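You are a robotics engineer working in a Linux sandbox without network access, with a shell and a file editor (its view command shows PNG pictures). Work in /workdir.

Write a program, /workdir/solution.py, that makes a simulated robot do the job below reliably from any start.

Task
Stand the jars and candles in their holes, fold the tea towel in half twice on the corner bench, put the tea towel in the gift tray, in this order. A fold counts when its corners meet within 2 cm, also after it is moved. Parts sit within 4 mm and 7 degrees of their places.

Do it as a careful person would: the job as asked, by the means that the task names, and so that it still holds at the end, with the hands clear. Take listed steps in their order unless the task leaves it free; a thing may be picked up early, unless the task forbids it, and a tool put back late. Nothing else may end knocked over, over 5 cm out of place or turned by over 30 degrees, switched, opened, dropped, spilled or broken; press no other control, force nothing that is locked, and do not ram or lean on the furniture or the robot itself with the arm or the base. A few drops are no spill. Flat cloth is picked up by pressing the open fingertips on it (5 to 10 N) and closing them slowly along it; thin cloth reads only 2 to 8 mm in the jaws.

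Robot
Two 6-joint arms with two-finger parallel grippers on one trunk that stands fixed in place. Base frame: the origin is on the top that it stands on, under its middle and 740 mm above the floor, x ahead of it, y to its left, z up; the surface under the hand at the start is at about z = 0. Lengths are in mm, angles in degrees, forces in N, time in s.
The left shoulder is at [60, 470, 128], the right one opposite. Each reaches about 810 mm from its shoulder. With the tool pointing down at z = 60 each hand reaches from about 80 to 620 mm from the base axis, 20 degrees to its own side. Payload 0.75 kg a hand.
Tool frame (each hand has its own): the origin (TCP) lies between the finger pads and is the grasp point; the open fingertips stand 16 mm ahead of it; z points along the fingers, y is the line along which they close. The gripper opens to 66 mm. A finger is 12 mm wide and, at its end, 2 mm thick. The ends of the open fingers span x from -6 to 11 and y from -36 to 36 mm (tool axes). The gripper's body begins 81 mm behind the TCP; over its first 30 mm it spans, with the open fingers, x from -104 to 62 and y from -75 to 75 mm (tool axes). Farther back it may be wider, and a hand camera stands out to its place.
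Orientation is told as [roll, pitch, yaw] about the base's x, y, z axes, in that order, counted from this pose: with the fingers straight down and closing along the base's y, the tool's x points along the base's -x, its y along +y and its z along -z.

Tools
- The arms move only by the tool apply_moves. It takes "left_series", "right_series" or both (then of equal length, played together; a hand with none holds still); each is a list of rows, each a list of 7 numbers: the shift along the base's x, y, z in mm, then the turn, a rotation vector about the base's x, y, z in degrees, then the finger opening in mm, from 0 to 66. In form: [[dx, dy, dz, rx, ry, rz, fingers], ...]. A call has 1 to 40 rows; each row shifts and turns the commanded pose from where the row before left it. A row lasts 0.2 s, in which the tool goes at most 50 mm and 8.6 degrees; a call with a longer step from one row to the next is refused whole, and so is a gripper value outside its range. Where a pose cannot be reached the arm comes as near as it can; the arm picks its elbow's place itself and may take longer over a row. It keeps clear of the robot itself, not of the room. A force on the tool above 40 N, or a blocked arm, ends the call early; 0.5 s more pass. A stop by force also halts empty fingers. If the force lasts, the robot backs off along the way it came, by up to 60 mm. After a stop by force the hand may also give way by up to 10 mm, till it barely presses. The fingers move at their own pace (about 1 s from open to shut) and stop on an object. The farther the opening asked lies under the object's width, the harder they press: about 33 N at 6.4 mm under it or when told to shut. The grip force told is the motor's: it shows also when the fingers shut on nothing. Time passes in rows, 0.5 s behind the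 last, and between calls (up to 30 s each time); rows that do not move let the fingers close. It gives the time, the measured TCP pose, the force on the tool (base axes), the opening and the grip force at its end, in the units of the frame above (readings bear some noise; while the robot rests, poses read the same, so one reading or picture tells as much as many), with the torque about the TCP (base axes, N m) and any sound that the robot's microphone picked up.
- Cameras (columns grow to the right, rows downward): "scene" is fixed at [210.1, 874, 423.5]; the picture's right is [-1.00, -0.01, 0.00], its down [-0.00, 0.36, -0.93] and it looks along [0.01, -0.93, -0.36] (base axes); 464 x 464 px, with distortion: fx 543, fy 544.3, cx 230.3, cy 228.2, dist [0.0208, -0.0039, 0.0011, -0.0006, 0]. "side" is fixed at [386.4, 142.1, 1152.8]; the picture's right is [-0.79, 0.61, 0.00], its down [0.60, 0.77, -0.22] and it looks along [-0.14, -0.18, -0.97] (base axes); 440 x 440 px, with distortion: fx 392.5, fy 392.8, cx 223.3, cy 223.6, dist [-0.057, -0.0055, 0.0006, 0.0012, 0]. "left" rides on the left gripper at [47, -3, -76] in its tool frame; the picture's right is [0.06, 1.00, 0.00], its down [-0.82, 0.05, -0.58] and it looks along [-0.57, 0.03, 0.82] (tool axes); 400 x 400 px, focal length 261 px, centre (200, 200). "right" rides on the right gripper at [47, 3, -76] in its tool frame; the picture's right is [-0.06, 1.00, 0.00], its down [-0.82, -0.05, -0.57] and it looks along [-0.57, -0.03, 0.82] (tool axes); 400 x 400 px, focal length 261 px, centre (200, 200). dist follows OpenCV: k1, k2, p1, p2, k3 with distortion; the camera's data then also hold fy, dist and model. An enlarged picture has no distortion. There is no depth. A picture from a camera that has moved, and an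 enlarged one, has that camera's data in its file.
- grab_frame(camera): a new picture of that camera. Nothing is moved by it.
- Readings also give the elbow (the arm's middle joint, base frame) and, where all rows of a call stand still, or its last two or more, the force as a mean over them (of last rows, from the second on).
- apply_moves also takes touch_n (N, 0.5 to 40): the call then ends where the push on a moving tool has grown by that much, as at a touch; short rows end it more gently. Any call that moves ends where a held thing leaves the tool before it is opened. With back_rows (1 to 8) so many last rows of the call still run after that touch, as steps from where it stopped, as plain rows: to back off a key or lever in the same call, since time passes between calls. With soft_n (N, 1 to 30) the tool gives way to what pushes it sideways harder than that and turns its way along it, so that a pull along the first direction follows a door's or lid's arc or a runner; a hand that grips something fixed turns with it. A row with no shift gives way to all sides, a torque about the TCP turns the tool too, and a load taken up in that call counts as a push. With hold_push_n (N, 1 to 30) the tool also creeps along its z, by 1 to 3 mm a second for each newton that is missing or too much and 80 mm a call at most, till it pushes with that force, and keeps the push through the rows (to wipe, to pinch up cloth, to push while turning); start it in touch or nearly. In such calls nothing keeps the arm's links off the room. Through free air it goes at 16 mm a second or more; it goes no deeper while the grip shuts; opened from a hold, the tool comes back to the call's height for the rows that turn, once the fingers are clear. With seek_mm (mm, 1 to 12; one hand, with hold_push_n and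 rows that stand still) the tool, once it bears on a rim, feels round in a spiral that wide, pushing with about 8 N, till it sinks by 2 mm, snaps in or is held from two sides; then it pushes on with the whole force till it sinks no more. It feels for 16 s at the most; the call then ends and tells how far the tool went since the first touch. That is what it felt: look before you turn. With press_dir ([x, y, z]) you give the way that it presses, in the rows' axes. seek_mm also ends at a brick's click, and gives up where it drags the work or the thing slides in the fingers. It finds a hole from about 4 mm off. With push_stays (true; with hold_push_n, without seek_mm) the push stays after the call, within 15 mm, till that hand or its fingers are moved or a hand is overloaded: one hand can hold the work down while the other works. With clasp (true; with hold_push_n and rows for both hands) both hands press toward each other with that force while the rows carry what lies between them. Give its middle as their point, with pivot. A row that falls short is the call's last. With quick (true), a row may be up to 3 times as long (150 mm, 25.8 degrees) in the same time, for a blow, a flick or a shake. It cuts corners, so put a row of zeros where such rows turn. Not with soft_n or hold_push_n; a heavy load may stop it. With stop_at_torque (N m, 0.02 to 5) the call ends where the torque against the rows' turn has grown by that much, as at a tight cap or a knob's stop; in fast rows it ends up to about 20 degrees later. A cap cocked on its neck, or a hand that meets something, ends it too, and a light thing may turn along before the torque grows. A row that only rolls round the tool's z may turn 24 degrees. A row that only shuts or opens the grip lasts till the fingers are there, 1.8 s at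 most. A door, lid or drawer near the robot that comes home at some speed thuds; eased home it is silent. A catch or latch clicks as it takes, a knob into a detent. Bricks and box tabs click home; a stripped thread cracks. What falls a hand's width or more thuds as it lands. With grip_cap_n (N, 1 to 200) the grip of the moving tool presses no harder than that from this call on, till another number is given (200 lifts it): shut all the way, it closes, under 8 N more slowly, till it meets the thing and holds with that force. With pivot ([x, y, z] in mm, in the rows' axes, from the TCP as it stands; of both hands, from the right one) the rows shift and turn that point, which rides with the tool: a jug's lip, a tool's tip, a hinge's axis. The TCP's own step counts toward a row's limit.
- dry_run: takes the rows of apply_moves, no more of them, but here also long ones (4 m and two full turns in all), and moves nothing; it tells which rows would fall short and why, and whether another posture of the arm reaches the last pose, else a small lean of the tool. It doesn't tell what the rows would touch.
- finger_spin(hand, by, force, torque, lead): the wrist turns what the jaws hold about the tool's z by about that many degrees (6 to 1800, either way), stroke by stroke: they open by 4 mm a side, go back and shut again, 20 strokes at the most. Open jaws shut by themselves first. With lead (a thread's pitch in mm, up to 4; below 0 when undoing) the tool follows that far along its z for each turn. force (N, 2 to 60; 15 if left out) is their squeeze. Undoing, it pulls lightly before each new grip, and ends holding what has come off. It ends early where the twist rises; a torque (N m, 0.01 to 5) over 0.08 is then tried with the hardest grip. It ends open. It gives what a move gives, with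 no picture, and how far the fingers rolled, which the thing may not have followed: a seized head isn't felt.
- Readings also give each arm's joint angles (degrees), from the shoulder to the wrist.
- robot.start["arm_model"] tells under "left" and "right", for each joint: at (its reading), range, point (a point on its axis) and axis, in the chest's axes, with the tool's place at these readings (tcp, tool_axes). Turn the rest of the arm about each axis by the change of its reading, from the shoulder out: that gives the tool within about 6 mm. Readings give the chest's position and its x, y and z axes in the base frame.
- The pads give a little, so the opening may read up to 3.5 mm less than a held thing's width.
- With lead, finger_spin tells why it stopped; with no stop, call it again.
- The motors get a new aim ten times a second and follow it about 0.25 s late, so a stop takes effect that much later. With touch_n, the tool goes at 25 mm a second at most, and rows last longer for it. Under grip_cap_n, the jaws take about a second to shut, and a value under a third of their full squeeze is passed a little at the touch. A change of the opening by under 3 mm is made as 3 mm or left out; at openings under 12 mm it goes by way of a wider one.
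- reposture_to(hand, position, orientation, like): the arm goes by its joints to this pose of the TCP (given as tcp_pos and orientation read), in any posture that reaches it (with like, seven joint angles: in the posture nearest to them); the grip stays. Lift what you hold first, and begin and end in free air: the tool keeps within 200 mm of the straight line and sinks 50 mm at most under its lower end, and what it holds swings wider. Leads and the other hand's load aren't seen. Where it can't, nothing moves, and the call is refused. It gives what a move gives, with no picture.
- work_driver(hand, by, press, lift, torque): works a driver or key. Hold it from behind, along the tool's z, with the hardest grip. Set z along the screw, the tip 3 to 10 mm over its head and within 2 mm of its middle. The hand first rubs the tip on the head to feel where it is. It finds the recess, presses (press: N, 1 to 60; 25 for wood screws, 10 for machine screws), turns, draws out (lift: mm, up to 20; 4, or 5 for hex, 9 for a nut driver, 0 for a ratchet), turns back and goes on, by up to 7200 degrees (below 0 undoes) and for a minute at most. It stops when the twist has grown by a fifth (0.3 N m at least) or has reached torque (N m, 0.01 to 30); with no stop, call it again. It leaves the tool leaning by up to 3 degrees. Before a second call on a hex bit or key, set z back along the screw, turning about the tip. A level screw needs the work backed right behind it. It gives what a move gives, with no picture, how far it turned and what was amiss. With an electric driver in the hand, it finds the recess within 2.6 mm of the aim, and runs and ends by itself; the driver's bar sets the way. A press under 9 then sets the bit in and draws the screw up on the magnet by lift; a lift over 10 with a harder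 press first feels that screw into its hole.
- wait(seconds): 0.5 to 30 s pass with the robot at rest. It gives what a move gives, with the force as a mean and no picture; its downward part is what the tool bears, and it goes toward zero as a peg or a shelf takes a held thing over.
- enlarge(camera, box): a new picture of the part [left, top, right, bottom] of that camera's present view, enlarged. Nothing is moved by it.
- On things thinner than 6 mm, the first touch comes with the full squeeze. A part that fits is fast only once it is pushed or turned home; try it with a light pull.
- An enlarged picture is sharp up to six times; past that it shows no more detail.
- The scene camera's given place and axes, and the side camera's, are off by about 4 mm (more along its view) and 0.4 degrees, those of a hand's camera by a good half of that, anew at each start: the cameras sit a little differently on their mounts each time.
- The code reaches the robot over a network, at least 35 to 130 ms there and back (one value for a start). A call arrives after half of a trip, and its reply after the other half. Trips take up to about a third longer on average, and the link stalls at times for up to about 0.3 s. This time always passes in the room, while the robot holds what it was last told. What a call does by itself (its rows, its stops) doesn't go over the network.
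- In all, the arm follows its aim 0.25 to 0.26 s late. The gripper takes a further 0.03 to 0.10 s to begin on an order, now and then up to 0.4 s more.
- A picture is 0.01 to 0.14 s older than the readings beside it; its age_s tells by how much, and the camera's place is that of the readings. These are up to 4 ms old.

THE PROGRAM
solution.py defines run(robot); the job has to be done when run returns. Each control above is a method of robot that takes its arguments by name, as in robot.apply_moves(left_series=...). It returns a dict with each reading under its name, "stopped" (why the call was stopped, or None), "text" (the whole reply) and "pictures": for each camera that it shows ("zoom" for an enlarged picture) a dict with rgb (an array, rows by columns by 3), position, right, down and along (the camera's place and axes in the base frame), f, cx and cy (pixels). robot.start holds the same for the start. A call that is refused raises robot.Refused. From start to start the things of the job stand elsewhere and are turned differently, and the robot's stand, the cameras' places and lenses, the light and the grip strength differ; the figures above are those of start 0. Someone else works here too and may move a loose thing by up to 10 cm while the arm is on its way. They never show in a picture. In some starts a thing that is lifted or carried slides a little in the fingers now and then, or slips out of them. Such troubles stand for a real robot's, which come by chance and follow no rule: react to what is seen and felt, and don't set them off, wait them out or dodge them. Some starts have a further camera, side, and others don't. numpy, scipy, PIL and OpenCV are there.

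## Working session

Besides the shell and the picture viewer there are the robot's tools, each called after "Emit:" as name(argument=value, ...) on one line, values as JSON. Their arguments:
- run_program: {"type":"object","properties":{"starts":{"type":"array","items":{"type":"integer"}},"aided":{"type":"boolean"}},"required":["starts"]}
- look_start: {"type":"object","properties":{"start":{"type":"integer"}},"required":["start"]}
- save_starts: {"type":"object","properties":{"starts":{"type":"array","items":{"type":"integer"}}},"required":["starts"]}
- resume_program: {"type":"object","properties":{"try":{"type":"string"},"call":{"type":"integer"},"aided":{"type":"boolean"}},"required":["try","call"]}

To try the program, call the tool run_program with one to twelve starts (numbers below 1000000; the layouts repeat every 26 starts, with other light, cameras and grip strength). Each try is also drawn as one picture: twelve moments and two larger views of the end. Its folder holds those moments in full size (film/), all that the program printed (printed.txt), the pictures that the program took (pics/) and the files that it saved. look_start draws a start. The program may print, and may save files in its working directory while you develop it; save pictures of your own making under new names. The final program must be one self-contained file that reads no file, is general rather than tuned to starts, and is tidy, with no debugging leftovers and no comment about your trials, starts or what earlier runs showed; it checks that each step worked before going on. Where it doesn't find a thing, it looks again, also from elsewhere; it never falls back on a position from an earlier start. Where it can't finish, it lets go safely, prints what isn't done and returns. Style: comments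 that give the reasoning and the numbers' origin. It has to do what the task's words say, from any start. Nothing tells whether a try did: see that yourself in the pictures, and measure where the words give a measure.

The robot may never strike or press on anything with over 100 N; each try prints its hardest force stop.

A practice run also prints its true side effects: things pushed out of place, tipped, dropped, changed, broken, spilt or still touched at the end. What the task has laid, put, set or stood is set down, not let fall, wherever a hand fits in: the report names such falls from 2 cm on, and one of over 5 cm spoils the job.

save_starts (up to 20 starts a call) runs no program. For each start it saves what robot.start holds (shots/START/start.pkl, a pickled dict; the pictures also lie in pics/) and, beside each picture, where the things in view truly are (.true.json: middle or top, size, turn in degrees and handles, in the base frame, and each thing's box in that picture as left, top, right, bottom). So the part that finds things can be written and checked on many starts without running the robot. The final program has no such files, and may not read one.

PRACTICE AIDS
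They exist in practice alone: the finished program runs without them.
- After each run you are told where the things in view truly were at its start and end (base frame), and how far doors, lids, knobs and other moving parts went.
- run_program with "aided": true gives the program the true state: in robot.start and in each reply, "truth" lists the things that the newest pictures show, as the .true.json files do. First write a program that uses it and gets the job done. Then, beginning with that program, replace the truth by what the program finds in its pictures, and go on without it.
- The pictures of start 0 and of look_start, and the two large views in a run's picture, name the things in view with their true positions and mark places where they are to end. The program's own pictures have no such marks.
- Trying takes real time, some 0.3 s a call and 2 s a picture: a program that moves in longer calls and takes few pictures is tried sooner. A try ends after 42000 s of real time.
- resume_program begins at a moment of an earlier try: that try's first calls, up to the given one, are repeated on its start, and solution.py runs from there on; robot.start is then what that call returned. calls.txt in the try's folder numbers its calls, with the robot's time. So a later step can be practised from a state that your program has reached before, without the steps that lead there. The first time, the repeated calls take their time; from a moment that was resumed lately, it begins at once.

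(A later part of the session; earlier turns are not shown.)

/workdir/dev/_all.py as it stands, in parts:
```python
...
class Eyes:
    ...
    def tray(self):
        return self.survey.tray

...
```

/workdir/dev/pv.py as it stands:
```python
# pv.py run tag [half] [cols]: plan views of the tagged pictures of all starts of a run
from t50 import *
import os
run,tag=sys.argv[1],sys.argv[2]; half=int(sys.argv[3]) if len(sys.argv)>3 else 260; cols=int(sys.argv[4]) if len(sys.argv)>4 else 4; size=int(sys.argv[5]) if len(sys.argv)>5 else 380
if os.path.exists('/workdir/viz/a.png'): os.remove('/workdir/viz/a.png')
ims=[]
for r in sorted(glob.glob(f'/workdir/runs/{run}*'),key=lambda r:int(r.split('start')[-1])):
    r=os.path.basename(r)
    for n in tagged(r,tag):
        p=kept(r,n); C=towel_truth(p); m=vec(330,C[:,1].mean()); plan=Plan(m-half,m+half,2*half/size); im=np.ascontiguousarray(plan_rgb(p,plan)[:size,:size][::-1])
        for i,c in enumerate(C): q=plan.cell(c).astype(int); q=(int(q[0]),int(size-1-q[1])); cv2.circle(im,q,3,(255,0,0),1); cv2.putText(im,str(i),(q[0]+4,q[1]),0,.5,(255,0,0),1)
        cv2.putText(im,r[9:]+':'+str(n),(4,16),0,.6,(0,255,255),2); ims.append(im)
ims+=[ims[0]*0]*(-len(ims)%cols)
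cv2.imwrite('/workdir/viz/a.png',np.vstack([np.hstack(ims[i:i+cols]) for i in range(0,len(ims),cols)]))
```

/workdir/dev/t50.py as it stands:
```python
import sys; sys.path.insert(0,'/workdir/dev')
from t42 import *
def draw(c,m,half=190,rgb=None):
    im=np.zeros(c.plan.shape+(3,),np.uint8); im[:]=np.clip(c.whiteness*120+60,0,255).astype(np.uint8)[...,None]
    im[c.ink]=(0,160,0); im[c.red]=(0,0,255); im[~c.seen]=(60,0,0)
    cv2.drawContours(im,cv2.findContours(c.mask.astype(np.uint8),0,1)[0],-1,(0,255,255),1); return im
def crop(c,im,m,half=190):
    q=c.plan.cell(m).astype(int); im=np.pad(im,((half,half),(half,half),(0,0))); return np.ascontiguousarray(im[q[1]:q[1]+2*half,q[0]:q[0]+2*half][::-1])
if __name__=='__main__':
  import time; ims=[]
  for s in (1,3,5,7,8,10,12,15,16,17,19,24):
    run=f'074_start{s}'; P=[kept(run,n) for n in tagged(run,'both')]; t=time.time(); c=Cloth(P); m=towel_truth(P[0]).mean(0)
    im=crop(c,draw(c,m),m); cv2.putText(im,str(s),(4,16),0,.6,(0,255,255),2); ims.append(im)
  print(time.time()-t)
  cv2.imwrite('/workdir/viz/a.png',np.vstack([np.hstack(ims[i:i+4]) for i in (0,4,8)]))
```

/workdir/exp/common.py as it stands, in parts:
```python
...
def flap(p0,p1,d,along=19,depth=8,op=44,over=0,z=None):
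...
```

View /workdir/viz/a.png

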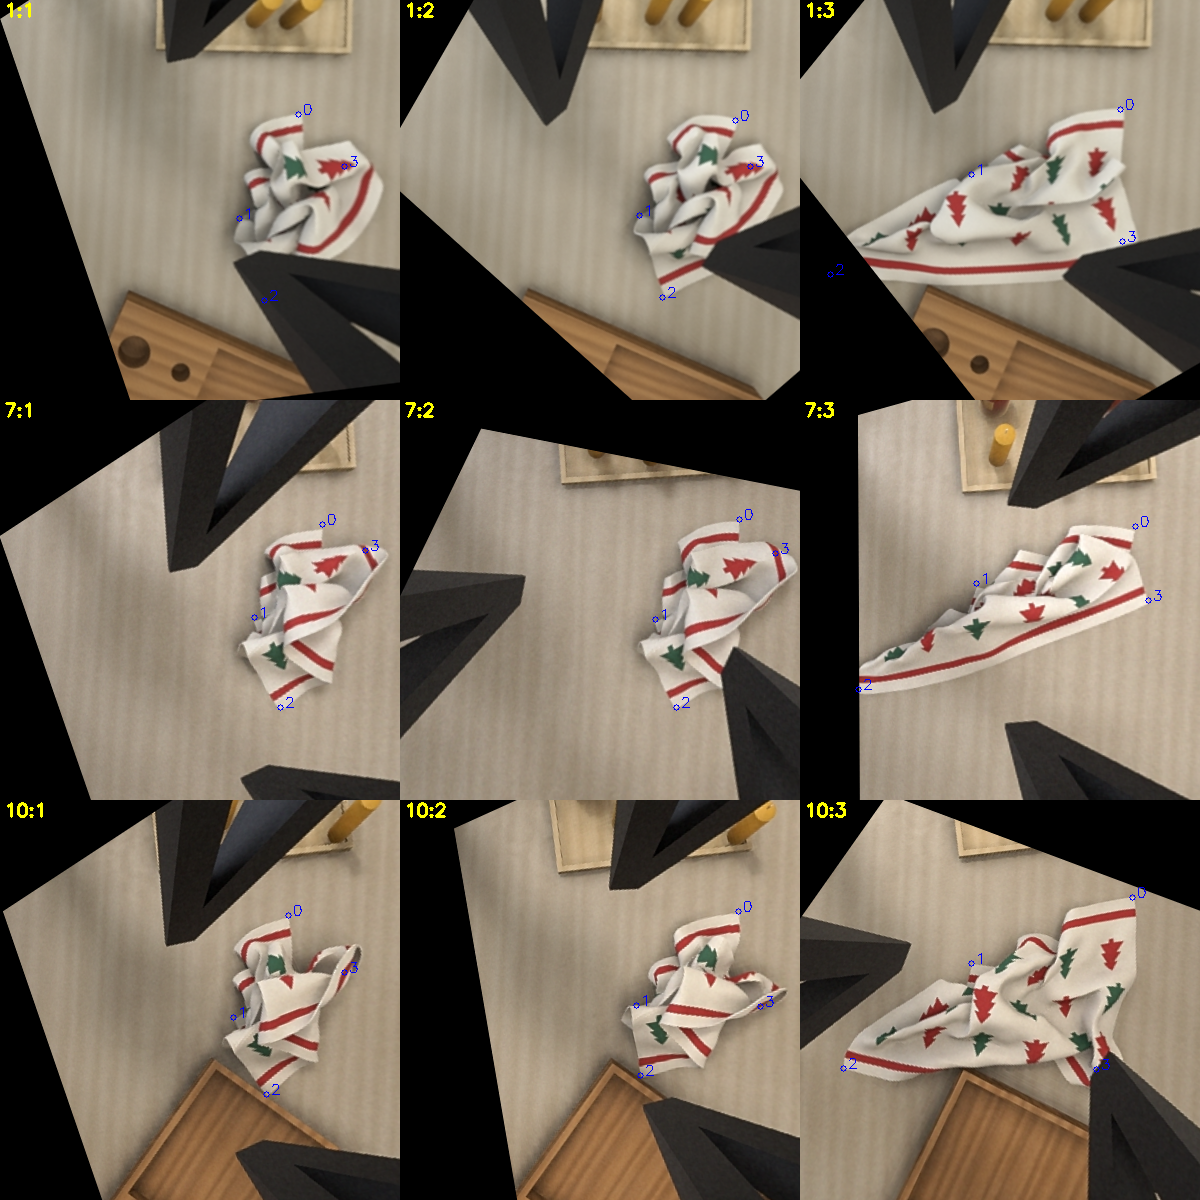

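```bash
cd /workdir
cat src/60_parts.py; grep -n "^def \|^class \|    def " src/55_parts_sight.py; sed -n 1,12p exp/e6.py
```

```text
# ---------------------------------------------------------------- standing the jars and candles in their holes

# Neither arm reaches both the board and the tray, so the left hand stands each part on the bench
# near the robot, where the right hand takes it over.
HANDOVER = vec(170, 40, 0)
# The TCP's height over a part's foot: the pads lie on the jar's shoulder and the candle's upper third.
GRIP_HEIGHT = {JAR: 39.0, CANDLE: 44.0}
PAD = vec(3.0, 0, 0)
CARRY_HEIGHT = 165.0
# The hand, its camera's place and what it looks at, in the search for parts.
BOARD_VIEWS = [(LEFT, (330, 330, 380), (350, 290, 30)), (LEFT, (400, 250, 340), (450, 230, 30)),
               (LEFT, (260, 300, 360), (260, 260, 30)), (LEFT, (340, 400, 360), (380, 400, 30))]
STRAY_VIEWS = [(LEFT, (200, 130, 360), (190, 30, 30)), (LEFT, (320, 170, 360), (380, 70, 30)),
               (RIGHT, (220, -230, 360), (220, -160, 30)), (RIGHT, (370, -250, 340), (430, -150, 30)),
               (RIGHT, (330, -450, 360), (370, -480, 30))]


def finger_clearance(place, axes, opening, others):
    """The least gap between the open fingers and other parts; a finger thickens toward the hand."""
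    gaps = [99.0]
    for part in others:
        height = np.clip(part.at(part.height)[2] + 4 - (place[2] - FINGERTIP), 0, 80)
        own = (vec(part.foot[:2], place[2]) - place) @ axes - PAD
        half = vec(7 + 0.33 * height, 1.5 + 0.23 * height)
        gaps.append(box_distance(vec(own[0], abs(own[1]) - opening / 2 - half[1]), half) - part.radius)
    return min(gaps)


def roomiest_yaw(hand, place, opening, others):
    """The yaw for working at `place` from above that is within reach and clears `others`, and its score."""
    def score(yaw):
        margin = min(joint_margin(hand, place + rise * UP, tool_axes(yaw)) for rise in (0, 80))
        room = finger_clearance(place, tool_axes(yaw), opening, others)
        return 20 * min(margin - 3, 0) + 5 * min(room, 12) - 0.1 * abs(joints(hand, place, tool_axes(yaw))[5])

    yaw = max(range(0, 360, 10), key=score)
    return yaw, score(yaw)


def nearest(parts, kind, place, within):
    parts = [part for part in parts if part.kind == kind and norm((part.foot - place)[:2]) < within]
    return min(parts, key=lambda part: norm((part.foot - place)[:2]), default=None)


class Goods:
    """Brings the jars and candles from wherever they stand into the tray's holes."""

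    def __init__(self, body, eyes):
        self.body, self.eyes = body, eyes

    def view(self, hand, eye, target, roll=0):
        self.body.travel({hand: view_pose(hand, vec(eye), vec(target), roll)}, opening=66)
        return self.eyes.look(hand)

    def holds(self, hand, kind):
        return abs(self.body.arm[hand].opening - (2 * PART_RADIUS[kind] - 2)) < 4

    def in_hand(self, kind, picture):
        """The held part in tool axes; as it was gripped, if the picture does not tell."""
        return held_part(picture, kind, GRIP_HEIGHT[kind]) or Part(kind, PAD + GRIP_HEIGHT[kind] * UP, -UP)

    def pick(self, hand, part, others, level=3.0):
        """Takes a standing part, looking twice on the way down; says whether the hand holds it."""
        body, arm, kind = self.body, self.body.arm[hand], part.kind
        opening = 2 * part.radius + 20
        axes = tool_axes(roomiest_yaw(hand, part.at(GRIP_HEIGHT[kind]), opening, others)[0])
        body.travel({hand: (part.at(part.height + 60) - axes @ PAD, axes)}, opening=66)
        for within, gap in ((25, 30), (6, None)):
            seen = standing_parts(self.eyes.look(hand), level)
            part = nearest(seen, kind, part.foot, within)
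            if part is None or finger_clearance(part.at(GRIP_HEIGHT[kind]), axes, opening,
                                                [other for other in seen if other is not part]) < -4:
                return False
            if gap:
                body.move(hand, part.at(part.height + gap) - axes @ PAD, axes, speed=100)
        goal = part.at(GRIP_HEIGHT[kind]) - axes @ PAD
        body.fingers([hand], [opening])
        body.move(hand, goal, axes, speed=70)
        if arm.place[2] < goal[2] + 6:
            body.fingers([hand], [0])
        if not self.holds(hand, kind):
            body.fingers([hand], [opening])
        body.move(hand, goal + 75 * UP, axes, speed=110)
        return self.holds(hand, kind)

    def let_go(self, hand, kind):
        """Eases the arm's strain, so that the hand stays put as it opens, and draws it off upward."""
        arm = self.body.arm[hand]
        self.body.move(hand, arm.place - UP, bearing=True)
        self.body.fingers([hand], [2 * PART_RADIUS[kind] + 16])
        self.body.move(hand, arm.place + 70 * UP, speed=90)

    def put_down(self, hand, kind, spot):
        """Stands the held part on the bench; says whether it was still in the hand."""
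        body, arm = self.body, self.body.arm[hand]
        yaw = heading(spot - SHOULDER[hand])
        body.travel({hand: (spot + (GRIP_HEIGHT[kind] + 35) * UP, tool_axes(yaw))}, height=CARRY_HEIGHT)
        if not self.holds(hand, kind):
            return False
        held = self.in_hand(kind, self.eyes.look(hand))
        axes = upright_axes(held, yaw)
        for depth in (1, 5, 9):
            goal = spot - depth * UP - axes @ held.foot
            body.move(hand, goal, axes, speed=40, bearing=True)
            if arm.place[2] > goal[2] + 2 and arm.force[2] > 6:
                break
        self.let_go(hand, kind)
        return True

    def insert(self, kind, hole, others):
        """Stands the part that the right hand holds in a hole; says whether it went in.

        The hole leaves half a millimetre of play, less than the arm can hit. So the part goes in
        tilted: its low edge dips into the hole and is drawn against the wall, which centres it,
        and the part is then set upright about that edge. It tilts toward a finger, as the jaws
        hold it stiffly that way."""
        body, eyes, arm, radius = self.body, self.eyes, self.body.arm[RIGHT], PART_RADIUS[kind]
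        tilt, dip = 14.0, radius * np.sin(np.radians(14.0))
        held = Part(kind, PAD + GRIP_HEIGHT[kind] * UP, -UP)

        def pose(tilt, inside, height):
            upright, low = upright_axes(held, yaw), toward(yaw + side)
            axes = turn(tilt * np.cross(UP, low)) @ upright
            edge = eyes.tray.to_base(hole, TRAY_TOP + height) + (radius - inside) * low
            return edge - axes @ (held.foot + radius * low @ upright), axes

        def depth():
            return TRAY_TOP - (arm.place + arm.axes @ held.foot)[2]

        ways = []
        for yaw in range(0, 360, 10):
            for side in (90, -90):
                poses = pose(tilt, 4, 50), pose(tilt, 4, 0), pose(0, 0, TRAY_FLOOR - TRAY_TOP)
                margin = min(joint_margin(RIGHT, *at) for at in poses)
                room = min(finger_clearance(*at, 2 * radius + 16, others) for at in poses[1:])
                ways.append((20 * min(margin - 3, 0) + 5 * min(room, 15) - 0.1 * abs(joints(RIGHT, *poses[2])[5]),
                             yaw, side))
        _, yaw, side = max(ways)
        body.travel({RIGHT: pose(tilt, 4, 50)}, height=CARRY_HEIGHT)
        for _ in range(4):
            for height in (14, None):
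                if not self.holds(RIGHT, kind):
                    return False
                picture = eyes.look(RIGHT)
                eyes.survey.loosen_tray(2 if height else 0.5, 0.5)
                if not eyes.track_tray(picture, 25) and height:
                    return False
                held = self.in_hand(kind, picture)
                if height:
                    body.move(RIGHT, *pose(tilt, 4, height), speed=70)
            body.follow({RIGHT: [pose(tilt, 4, 5), pose(tilt, 4, -dip)]}, speed=25, bearing=True)
            body.follow({RIGHT: [pose(tilt, -2, -dip - 0.5), pose(tilt / 2, -2, -dip - 1), pose(0, -1, -dip - 3)]},
                        speed=12, bearing=True)
            if depth() > 1.5 or arm.force[2] < 8:
                body.move(RIGHT, *pose(0, 0, TRAY_FLOOR - TRAY_TOP - 2), speed=20, bearing=True, touch_n=8)
            if depth() > 10 and self.holds(RIGHT, kind):
                now = held_part(eyes.look(RIGHT), kind, GRIP_HEIGHT[kind])
                # The part's top tells whether it went down with the hand, or gave way in the fingers.
                if now and norm(now.at(now.height) - held.at(held.height)) < 6:
                    self.let_go(RIGHT, kind)
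                    return True
            body.move(RIGHT, arm.place + 25 * UP, speed=60)
            body.move(RIGHT, *pose(tilt, 4, 50), speed=80)
        return False

    def look_at_holes(self):
        """The parts that stand in holes, and the empty holes; finds the tray anew if it has been moved."""
        eyes = self.eyes
        for _ in range(3):
            middle = eyes.tray.to_base(vec(0, 90), TRAY_TOP)
            eye = middle - 30 * toward(heading(middle - SHOULDER[RIGHT])) + 290 * UP
            rows = [eyes.tray.to_base(at, 70) for _, at in HOLES]
            poses = [looking_at(RIGHT, eye, middle, facing) for facing in range(0, 360, 10)]
            pose = max(poses, key=lambda pose: 20 * min(joint_margin(RIGHT, *pose) - 3, 0)
                       + min(eyes.room_in_view(RIGHT, pose, rows), 40) - 0.1 * abs(joints(RIGHT, *pose)[5]))
            self.body.travel({RIGHT: pose}, opening=66)
            picture = eyes.look(RIGHT)
            eyes.survey.loosen_tray(4, 1.5)
            if eyes.track_tray(picture):
                parts = [Part(kind, eyes.tray.to_base(at, TRAY_FLOOR)) for kind, at in HOLES]
                filled = [golden_top(picture, part) > 0.6 for part in parts]
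                return ([part for part, full in zip(parts, filled) if full],
                        [hole for hole, full in zip(HOLES, filled) if not full])
            locate_tray(self.body, eyes)
        raise Trouble("the tray's holes are not to be seen")

    def find(self, kinds, views):
        """A part of one of these kinds that is not in a hole, and the parts around it."""
        for roll in (0, 70):
            for hand, eye, target in views:
                seen = standing_parts(self.view(hand, eye, target, roll))
                choices = [(part, [other for other in seen if other is not part]) for part in seen
                           if part.kind in kinds and self.eyes.tray.distance(part.foot) > 0]
                if choices:
                    return max(choices, key=lambda choice: roomiest_yaw(
                        hand, choice[0].at(GRIP_HEIGHT[choice[0].kind]), 2 * choice[0].radius + 20, choice[1])[1])
                if hand == RIGHT or target[1] < 150:
                    self.body.park([hand])
        raise Trouble("no further jar or candle is to be seen")

    def bring(self, part, others, hole, seated):
        """Takes a part from where it stands into a hole; says whether that worked."""
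        if part.foot[1] > 90:
            self.body.park([RIGHT])
            brought = self.pick(LEFT, part, others) and self.put_down(LEFT, part.kind, HANDOVER)
            if not brought:
                return False
            part, others = Part(part.kind, HANDOVER), []
        self.body.park([LEFT], opening=66)
        if not self.pick(RIGHT, part, others):
            return False
        if self.insert(part.kind, hole, seated):
            return True
        if self.holds(RIGHT, part.kind):
            self.put_down(RIGHT, part.kind, HANDOVER)
        return False

    def stand_all(self):
        tidy = True
        for _ in range(16):
            seated, empty = self.look_at_holes()
            if not empty:
                return
            # After a mishap a part may stand anywhere on the way, and must not be left in the way.
            part, others = self.find({kind for kind, _ in empty},
                                     BOARD_VIEWS + STRAY_VIEWS if tidy else STRAY_VIEWS + BOARD_VIEWS)
            tidy = self.bring(part, others, next(at for kind, at in empty if kind == part.kind), seated)
        raise Trouble("not all jars and candles stand in their holes")


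def upright_axes(held, yaw):
    """Tool axes that hold the part upright, however it has tilted in the fingers."""
    return tool_axes(yaw) @ turn_y(np.degrees(np.arctan2(held.axis[0], -held.axis[2])))
12:class Part:
15:    def __init__(self, kind, foot, axis=UP):
19:    def at(self, height):
22:    def outline(self, eye, count=16, whole=False):
51:    def mask(self, picture):
58:def fit_part(picture, changed, spread, spans, held=False):
64:    def outline(x):
68:    def measure(pixels, normals, span):
78:def standing_parts(picture, level=3.0):
92:        def cover(mask):
111:def outline_match(picture, gold, part):
121:def held_part(picture, kind, grip_height):
126:    def changed(x):
130:    def score(x):
145:def golden_top(picture, part):
def run(robot):
    setup(robot)
    try: Goods(b,e).stand_all()
    except Trouble as t: print('TROUBLE',t)
    save_cal(); parts_report()
```

```bash
cd /workdir; ls src exp dev | head -150; wc -l src/*; cat src/10_core.py src/20_motion.py
```

```text
dev:
__pycache__
_all.py
build.py
devlib.py
grid.py
kin.py
mont.py
off.py
plan.py
plot.py
pv.py
sel.sh
servo2.pkl
summ.py
t1.py
t10.py
t11.py
t12.py
t13.py
t2.py
t20.py
t21.py
t22.py
t23.py
t24.py
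t25.py
t26.py
t27.py
t28.py
t3.py
t30.py
t4.py
t40.py
t41.py
t42.py
t43.py
t44.py
t5.py
t50.py
t51.py
t6.py
t7.py
t8.py
t9.py
tile.py
tips.py
trayfit0.py
traygeo.py
v.sh
xlib.py
z.sh

exp:
common.py
e1.py
e2.py
e3.py
e4.py
e5.py
e6.py
e7.py
f1.py
f2.py
f3.py
f4.py
f5.py
f6.py
g1.py
h1.py
h2.py
h3.py
i1.py
i2.py
j1.py
spy_parts.py
spy_track.py

src:
10_core.py
15_bias.py
20_motion.py
30_picture.py
40_tray.py
45_eyes.py
50_survey.py
55_parts_sight.py
60_parts.py
70_cloth_sight.py
  152 src/10_core.py
   39 src/15_bias.py
  189 src/20_motion.py
  212 src/30_picture.py
  175 src/40_tray.py
  129 src/45_eyes.py
   46 src/50_survey.py
  148 src/55_parts_sight.py
  235 src/60_parts.py
   77 src/70_cloth_sight.py
 1402 total
from itertools import combinations, product

import numpy as np
import cv2
from scipy import ndimage
from scipy.optimize import least_squares, linear_sum_assignment
from scipy.spatial.transform import Rotation, Slerp

# All lengths are in mm, all angles in degrees, all places in the base frame.

LEFT, RIGHT = "left", "right"
HANDS = (LEFT, RIGHT)
SIDE = {LEFT: 1, RIGHT: -1}
OTHER = {LEFT: RIGHT, RIGHT: LEFT}
UP = np.array([0.0, 0.0, 1.0])


class Trouble(Exception):
    """A step did not work, and trying it again did not help."""


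# ---------------------------------------------------------------- geometry

def vec(*parts):
    return np.hstack(parts).astype(float)


def norm(v):
    return float(np.linalg.norm(v))


def unit(v):
    return np.asarray(v, float) / max(norm(v), 1e-9)


def wrap(angle):
    return (angle + 180.0) % 360.0 - 180.0


def heading(v):
    return float(np.degrees(np.arctan2(v[1], v[0])))


def toward(angle):
    return np.array([np.cos(np.radians(angle)), np.sin(np.radians(angle)), 0.0])


def turn(rotvec):
    return cv2.Rodrigues(np.radians(np.asarray(rotvec, float)))[0]


def rotvec(matrix):
    return Rotation.from_matrix(matrix).as_rotvec(degrees=True)


def turn_y(angle):
    return turn([0, angle, 0])


def turn_z(angle):
    return turn([0, 0, angle])


FINGERS_DOWN = np.diag([-1.0, 1.0, -1.0])


def tool_axes(yaw, lean=0.0):
    """Tool axes with the hand camera facing `yaw` and the fingers leaning that way by `lean`.

    The lean is about the closing line, so both fingertips stay at one height."""
    return turn_z(yaw) @ turn_y(-lean) @ FINGERS_DOWN


# ---------------------------------------------------------------- arm kinematics

# From robot.start["arm_model"]: the elbow lies 300 mm along and 60 mm ahead of the upper arm,
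# the wrist's middle 300 mm beyond it and the TCP 200 mm beyond that.
SHOULDER = {hand: vec(60, 470 * SIDE[hand], 128) for hand in HANDS}
UPPER_ARM, FOREARM, HAND_LENGTH = vec(60, 0, 300), 300.0, 200.0
FINGERTIP = 16.0
# The joints' ranges with a margin. The shoulder leans back by 28 degrees at most, which keeps
# the elbow off the wall and the cabinet; the wrist stays off its singular straight posture.
JOINT_LOW = vec(-40, -28, 19, -110, 12, -168)
JOINT_HIGH = vec(115, 67, 160, 110, 122, 168)


def links(hand, q):
    """The axes of each link, and the places of elbow, wrist and TCP, at joint angles q."""
    s = -SIDE[hand]
    frames = [turn_z(s * q[0])]
    for step in (turn_y(q[1]), turn_y(q[2]), turn_z(s * q[3]), turn_y(q[4]), turn_z(s * q[5])):
        frames.append(frames[-1] @ step)
    elbow = SHOULDER[hand] + frames[1] @ UPPER_ARM
    wrist = elbow + FOREARM * frames[2][:, 2]
    return frames, elbow, wrist, wrist + HAND_LENGTH * frames[5][:, 2]


def joints(hand, place, axes):
    """Joint angles (elbow up) for a TCP pose; beyond reach, those of the stretched arm."""
    s = -SIDE[hand]
    w = place - HAND_LENGTH * axes[:, 2] - SHOULDER[hand]
    upper = norm(UPPER_ARM)
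    bend = np.arccos(np.clip((w @ w - upper ** 2 - FOREARM ** 2) / (2 * upper * FOREARM), -1, 1))
    rise = np.arctan2(np.hypot(w[0], w[1]), w[2]) - np.arctan2(
        FOREARM * np.sin(bend), upper + FOREARM * np.cos(bend))
    q1 = np.degrees(rise - np.arctan2(UPPER_ARM[0], UPPER_ARM[2]))
    pitch = np.degrees(rise + bend)
    m = (turn_z(heading(w)) @ turn_y(pitch)).T @ axes
    return vec(s * heading(w), q1, pitch - q1, s * heading(m[:, 2]),
               np.degrees(np.arccos(np.clip(m[2, 2], -1, 1))), s * heading((-m[2, 0], m[2, 1])))


def joint_margin(hand, place, axes):
    """Degrees left to the nearest end of a joint's range; below 0 if out of reach."""
    q = joints(hand, place, axes)
    return float(min((q - JOINT_LOW).min(), (JOINT_HIGH - q).min()))


def joint_lag(hand, q):
    """How far each joint's command stands from the joint: by weight, and either way by friction.

    Fitted to resting readings: both grow with the lever of the links that a joint carries."""
    frames, *places = links(hand, q)
    elbow, wrist, tcp = ((place - SHOULDER[hand]) @ frames[0][:, 0] / 400 for place in places)
    outer = 0.77 * wrist + 0.23 * tcp
    sag = vec(0, 0.45 * elbow + 0.9 * outer, 0.55 * (outer - elbow), 0, 0, 0)
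    return -sag, vec(0.1, 0.42, 0.1, 0.06, 0.2, 0.08) + vec(0, 0.47, 0.8, 0, 0, 0) * abs(sag)


# The hand as balls (x, y, z, radius) in tool axes, from the given sizes and from pictures:
# fingertips, fingers, rail, motor, hand camera, the wide mount opposite to it, and wrist.
HAND_BALLS = np.array([[3, 0, 0, 16], [-5, 20, -35, 32], [-5, -20, -35, 32], [-10, 55, -75, 38],
                       [-10, -55, -75, 38], [-12, 0, -80, 38], [-15, 0, -115, 42], [48, 0, -78, 18],
                       [-65, 0, -120, 25], [-100, 0, -110, 28], [0, 0, -160, 45], [0, 0, -200, 45]], float)
# The trunk: a post 100 mm high, and a mast that leans back from it.
TRUNK_BALLS = np.array([[0, 0, z, 52] for z in (10, 45, 80)] + [[-0.3 * z, 0, 100 + z, 28] for z in range(30, 500, 35)])


def arm_balls(hand, place, axes):
    _, elbow, wrist, _ = links(hand, joints(hand, place, axes))
    forearm = [vec(wrist + share * (elbow - wrist), 35) for share in np.linspace(0.15, 1, 7)]
    return np.vstack([np.c_[place + HAND_BALLS[:, :3] @ axes.T, HAND_BALLS[:, 3]], forearm])


def ball_gap(these, those):
    return float((np.linalg.norm(these[:, None, :3] - those[:, :3], axis=2) - these[:, 3:] - those[:, 3]).min())


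def clearance(poses):
    """The least gap that arms in these poses leave to each other and to the trunk."""
    balls = [arm_balls(hand, *pose) for hand, pose in poses.items()]
    return min(ball_gap(these, those) for these, those in combinations(balls + [TRUNK_BALLS], 2))


# ---------------------------------------------------------------- moving

ROW_TIME, ROW_TURN, MAX_ROWS = 0.2, 7.8, 40
PARK = vec(300, 330, 280)


class Arm:
    """One arm: its last reading, and how far each joint's command stands ahead of it (its play).

    The command itself is never told. For each joint, a Kalman filter over the play and the
    friction's size learns both from where the free arm comes to rest."""

    def __init__(self, hand):
        self.hand = hand
        self.play, self.friction = np.zeros(6), np.ones(6)
        self.doubt = np.tile(np.diag([1.0, 0.25 ** 2]), (6, 1, 1))
        self.asked_opening = None
        self.bias = PoseBias(hand)

    def read(self, reply):
        get = lambda name: reply[f"{self.hand}_{name}"]
        self.read_place = vec(get("tcp_pos"))
        self.read_axes = Rotation.from_euler("xyz", get("orientation"), degrees=True).as_matrix() @ FINGERS_DOWN
        self.force = vec(get("wrist_force"))
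        self.opening = get("opening")
        self.grip = get("grasp_force")
        if self.asked_opening is None:
            self.asked_opening = 0.0 if self.grip > 5 else min(self.opening, 66.0)

    @property
    def pose(self):
        return self.bias.true_pose(self.read_place, self.read_axes)

    @property
    def place(self):
        return self.pose[0]

    @property
    def axes(self):
        return self.pose[1]

    def command(self, q):
        frames, _, _, tcp = links(self.hand, q + joint_lag(self.hand, q)[0] + self.play)
        return tcp, frames[5]

    def rows(self, poses, opening):
        """Rows that take the arm through `poses` (as read), with the joints' lag allowed for."""
        q = joints(self.hand, self.read_place, self.read_axes)
        place, axes = self.command(q)
        rows, play = [], self.play
        for pose in poses:
            next_q = joints(self.hand, *pose)
            friction = joint_lag(self.hand, next_q)[1] * self.friction
            self.play = np.clip(self.play + 5 * (next_q - q), -friction, friction)
            next_place, next_axes = self.command(next_q)
            rows.append(vec(next_place - place, rotvec(next_axes @ axes.T), opening).tolist())
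            q, place, axes = next_q, next_place, next_axes
        self.play = play
        return rows

    def moved(self, rows, reply, bearing):
        """Takes a move's reply; what the rows asked and the joints did not follow is their play."""
        before = expected = joints(self.hand, self.read_place, self.read_axes)
        place, axes = self.command(before)
        for row in rows:
            place, axes = place + row[:3], turn(row[3:6]) @ axes
            asked = joints(self.hand, place, axes)
            weight, friction = joint_lag(self.hand, expected)
            way = np.clip((asked - weight - expected) / (friction * self.friction), -1, 1)
            expected = asked - weight - way * friction * self.friction
        self.read(reply)
        self.asked_opening = rows[-1][6]
        q = joints(self.hand, self.read_place, self.read_axes)
        weight, friction = joint_lag(self.hand, q)
        self.play = asked - q - weight
        if reply["stopped"]:
            self.play = np.clip(-weight, -friction, friction)
        elif not bearing:
            self.doubt[:, 0, 0] += (0.15 * friction) ** 2 * (abs(q - before).sum() / 20 + 0.1)
            for j in range(6):
                if abs(q[j] - before[j]) > 0.08 and abs(way[j]) > 0.9:
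                    self.learn_play(j, np.sign(way[j]) * friction[j])
                elif abs(self.play[j]) > friction[j] * self.friction[j]:
                    self.learn_play(j, np.sign(self.play[j]) * friction[j])

    def learn_play(self, j, edge):
        """Joint j was dragged along, so its play is truly at this edge of the friction's band."""
        slopes, noise = vec(1, edge), (0.3 * abs(edge) + 0.02) ** 2
        surprise = self.play[j] - edge * self.friction[j]
        if surprise ** 2 > 6 * (slopes @ self.doubt[j] @ slopes + noise):
            # The robot has shifted the command by itself, as it does to keep up a push.
            self.doubt[j, 0, 0] += 25 * surprise ** 2
        gain = self.doubt[j] @ slopes / (slopes @ self.doubt[j] @ slopes + noise)
        self.doubt[j] -= np.outer(gain, slopes @ self.doubt[j])
        self.play[j] -= gain[0] * surprise
        self.friction[j] = np.clip(self.friction[j] + gain[1] * surprise, 0.4, 1.8)


class Body:
    """Moves the two arms along straight lines between true poses."""

    def __init__(self, robot):
        self.robot = robot
        self.arm = {hand: Arm(hand) for hand in HANDS}
        for arm in self.arm.values():
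            arm.read(robot.start)

    def apply(self, series, bearing=False, **options):
        """Plays rows for one hand or both; gives why they were stopped, or None.

        `bearing` tells that the move ends against something, which says nothing about friction."""
        parts = np.max([[np.ceil(max(norm(row[:3]) / 49.5, norm(row[3:6]) / 8.5, 1)) for row in rows]
                        for rows in series.values()], axis=0).astype(int).tolist()
        series = {hand: [[v / n for v in row[:6]] + row[6:] for row, n in zip(rows, parts) for _ in range(n)]
                  for hand, rows in series.items()}
        count = len(next(iter(series.values())))
        for first in range(0, count, MAX_ROWS):
            part = {hand: rows[first:first + MAX_ROWS] for hand, rows in series.items()}
            reply = self.robot.apply_moves(**{f"{hand}_series": rows for hand, rows in part.items()}, **options)
            for hand, arm in self.arm.items():
                if hand in part:
                    arm.moved(part[hand], reply, bearing or "hold_push_n" in options)
                else:
                    arm.read(reply)
            self.reply = reply
            if reply["stopped"]:
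                return reply["stopped"]
        return None

    def follow(self, paths, speed=220.0, opening=None, rest=1, **options):
        """Takes each hand in `paths` through its list of (place, axes), the hands in step."""
        knots = {}
        for hand, path in paths.items():
            arm = self.arm[hand]
            places, axes = zip((arm.read_place, arm.read_axes), *(arm.bias.read_pose(*pose) for pose in path))
            knots[hand] = np.array(places), Rotation.from_matrix(np.array(axes))
        length = np.max([np.maximum(np.linalg.norm(np.diff(places, axis=0), axis=1) / (speed * ROW_TIME),
                                    np.degrees((turns[1:] * turns[:-1].inv()).magnitude()) / ROW_TURN)
                         for places, turns in knots.values()], axis=0)
        times = vec(0, np.cumsum(np.maximum(length, 1e-3)))
        ticks = np.linspace(0, times[-1], int(np.ceil(times[-1])) + 1)[1:]
        series = {}
        for hand, (places, turns) in knots.items():
            arm = self.arm[hand]
            poses = zip(np.array([np.interp(ticks, times, column) for column in places.T]).T,
                        Slerp(times, turns)(ticks).as_matrix())
            asked = arm.asked_opening if opening is None else opening
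            series[hand] = arm.rows(poses, asked) + [[0] * 6 + [asked]] * rest
        return self.apply(series, **options)

    def move(self, hand, place, axes=None, **options):
        axes = self.arm[hand].axes if axes is None else axes
        return self.follow({hand: [(vec(place), axes)]}, **options)

    def travel(self, goals, height=150.0, rest=1, **options):
        """Moves to the poses in `goals`, not sideways below `height`.

        Up there the joints go straight to their goal, so no joint leaves its range on the way."""
        paths = {}
        for hand, goal in goals.items():
            ends = [(vec(place[:2], max(place[2], height)), axes) for place, axes in (self.arm[hand].pose, goal)]
            floor = min(place[2] for place, _ in ends)
            between = [links(hand, q) for q in np.linspace(*(joints(hand, *end) for end in ends), 14)[1:-1]]
            between = [(vec(tcp[:2], max(tcp[2], floor)), frames[5]) for frames, _, _, tcp in between]
            paths[hand] = [ends[0]] + between + [ends[1], goal]
        return self.follow(paths, rest=rest, **options)

    def park(self, hands=HANDS, **options):
        return self.travel({hand: (PARK * [1, SIDE[hand], 1], tool_axes(0)) for hand in hands}, **options)

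    def settle(self, goals, tolerance=2.0, tries=3, **options):
        """Moves to the poses in `goals` and takes up what the soft joints leave over."""
        for _ in range(tries):
            stopped = self.follow({hand: [pose] for hand, pose in goals.items()}, rest=1, **options)
            goals = {hand: pose for hand, pose in goals.items()
                     if norm(self.arm[hand].place - pose[0]) > tolerance}
            if stopped or not goals:
                return stopped
        return None

    def shift(self, shifts, rows=1, **options):
        """Shifts the command as it stands, as is needed while a hand bears on something."""
        return self.apply({hand: [vec(vec(by) / rows, 0, 0, 0, self.arm[hand].asked_opening).tolist()] * rows
                           for hand, by in shifts.items()}, **options)

    def fingers(self, hands, openings, **options):
        return self.apply({hand: [[0] * 6 + [float(o)] for o in openings] for hand in hands}, **options)
```

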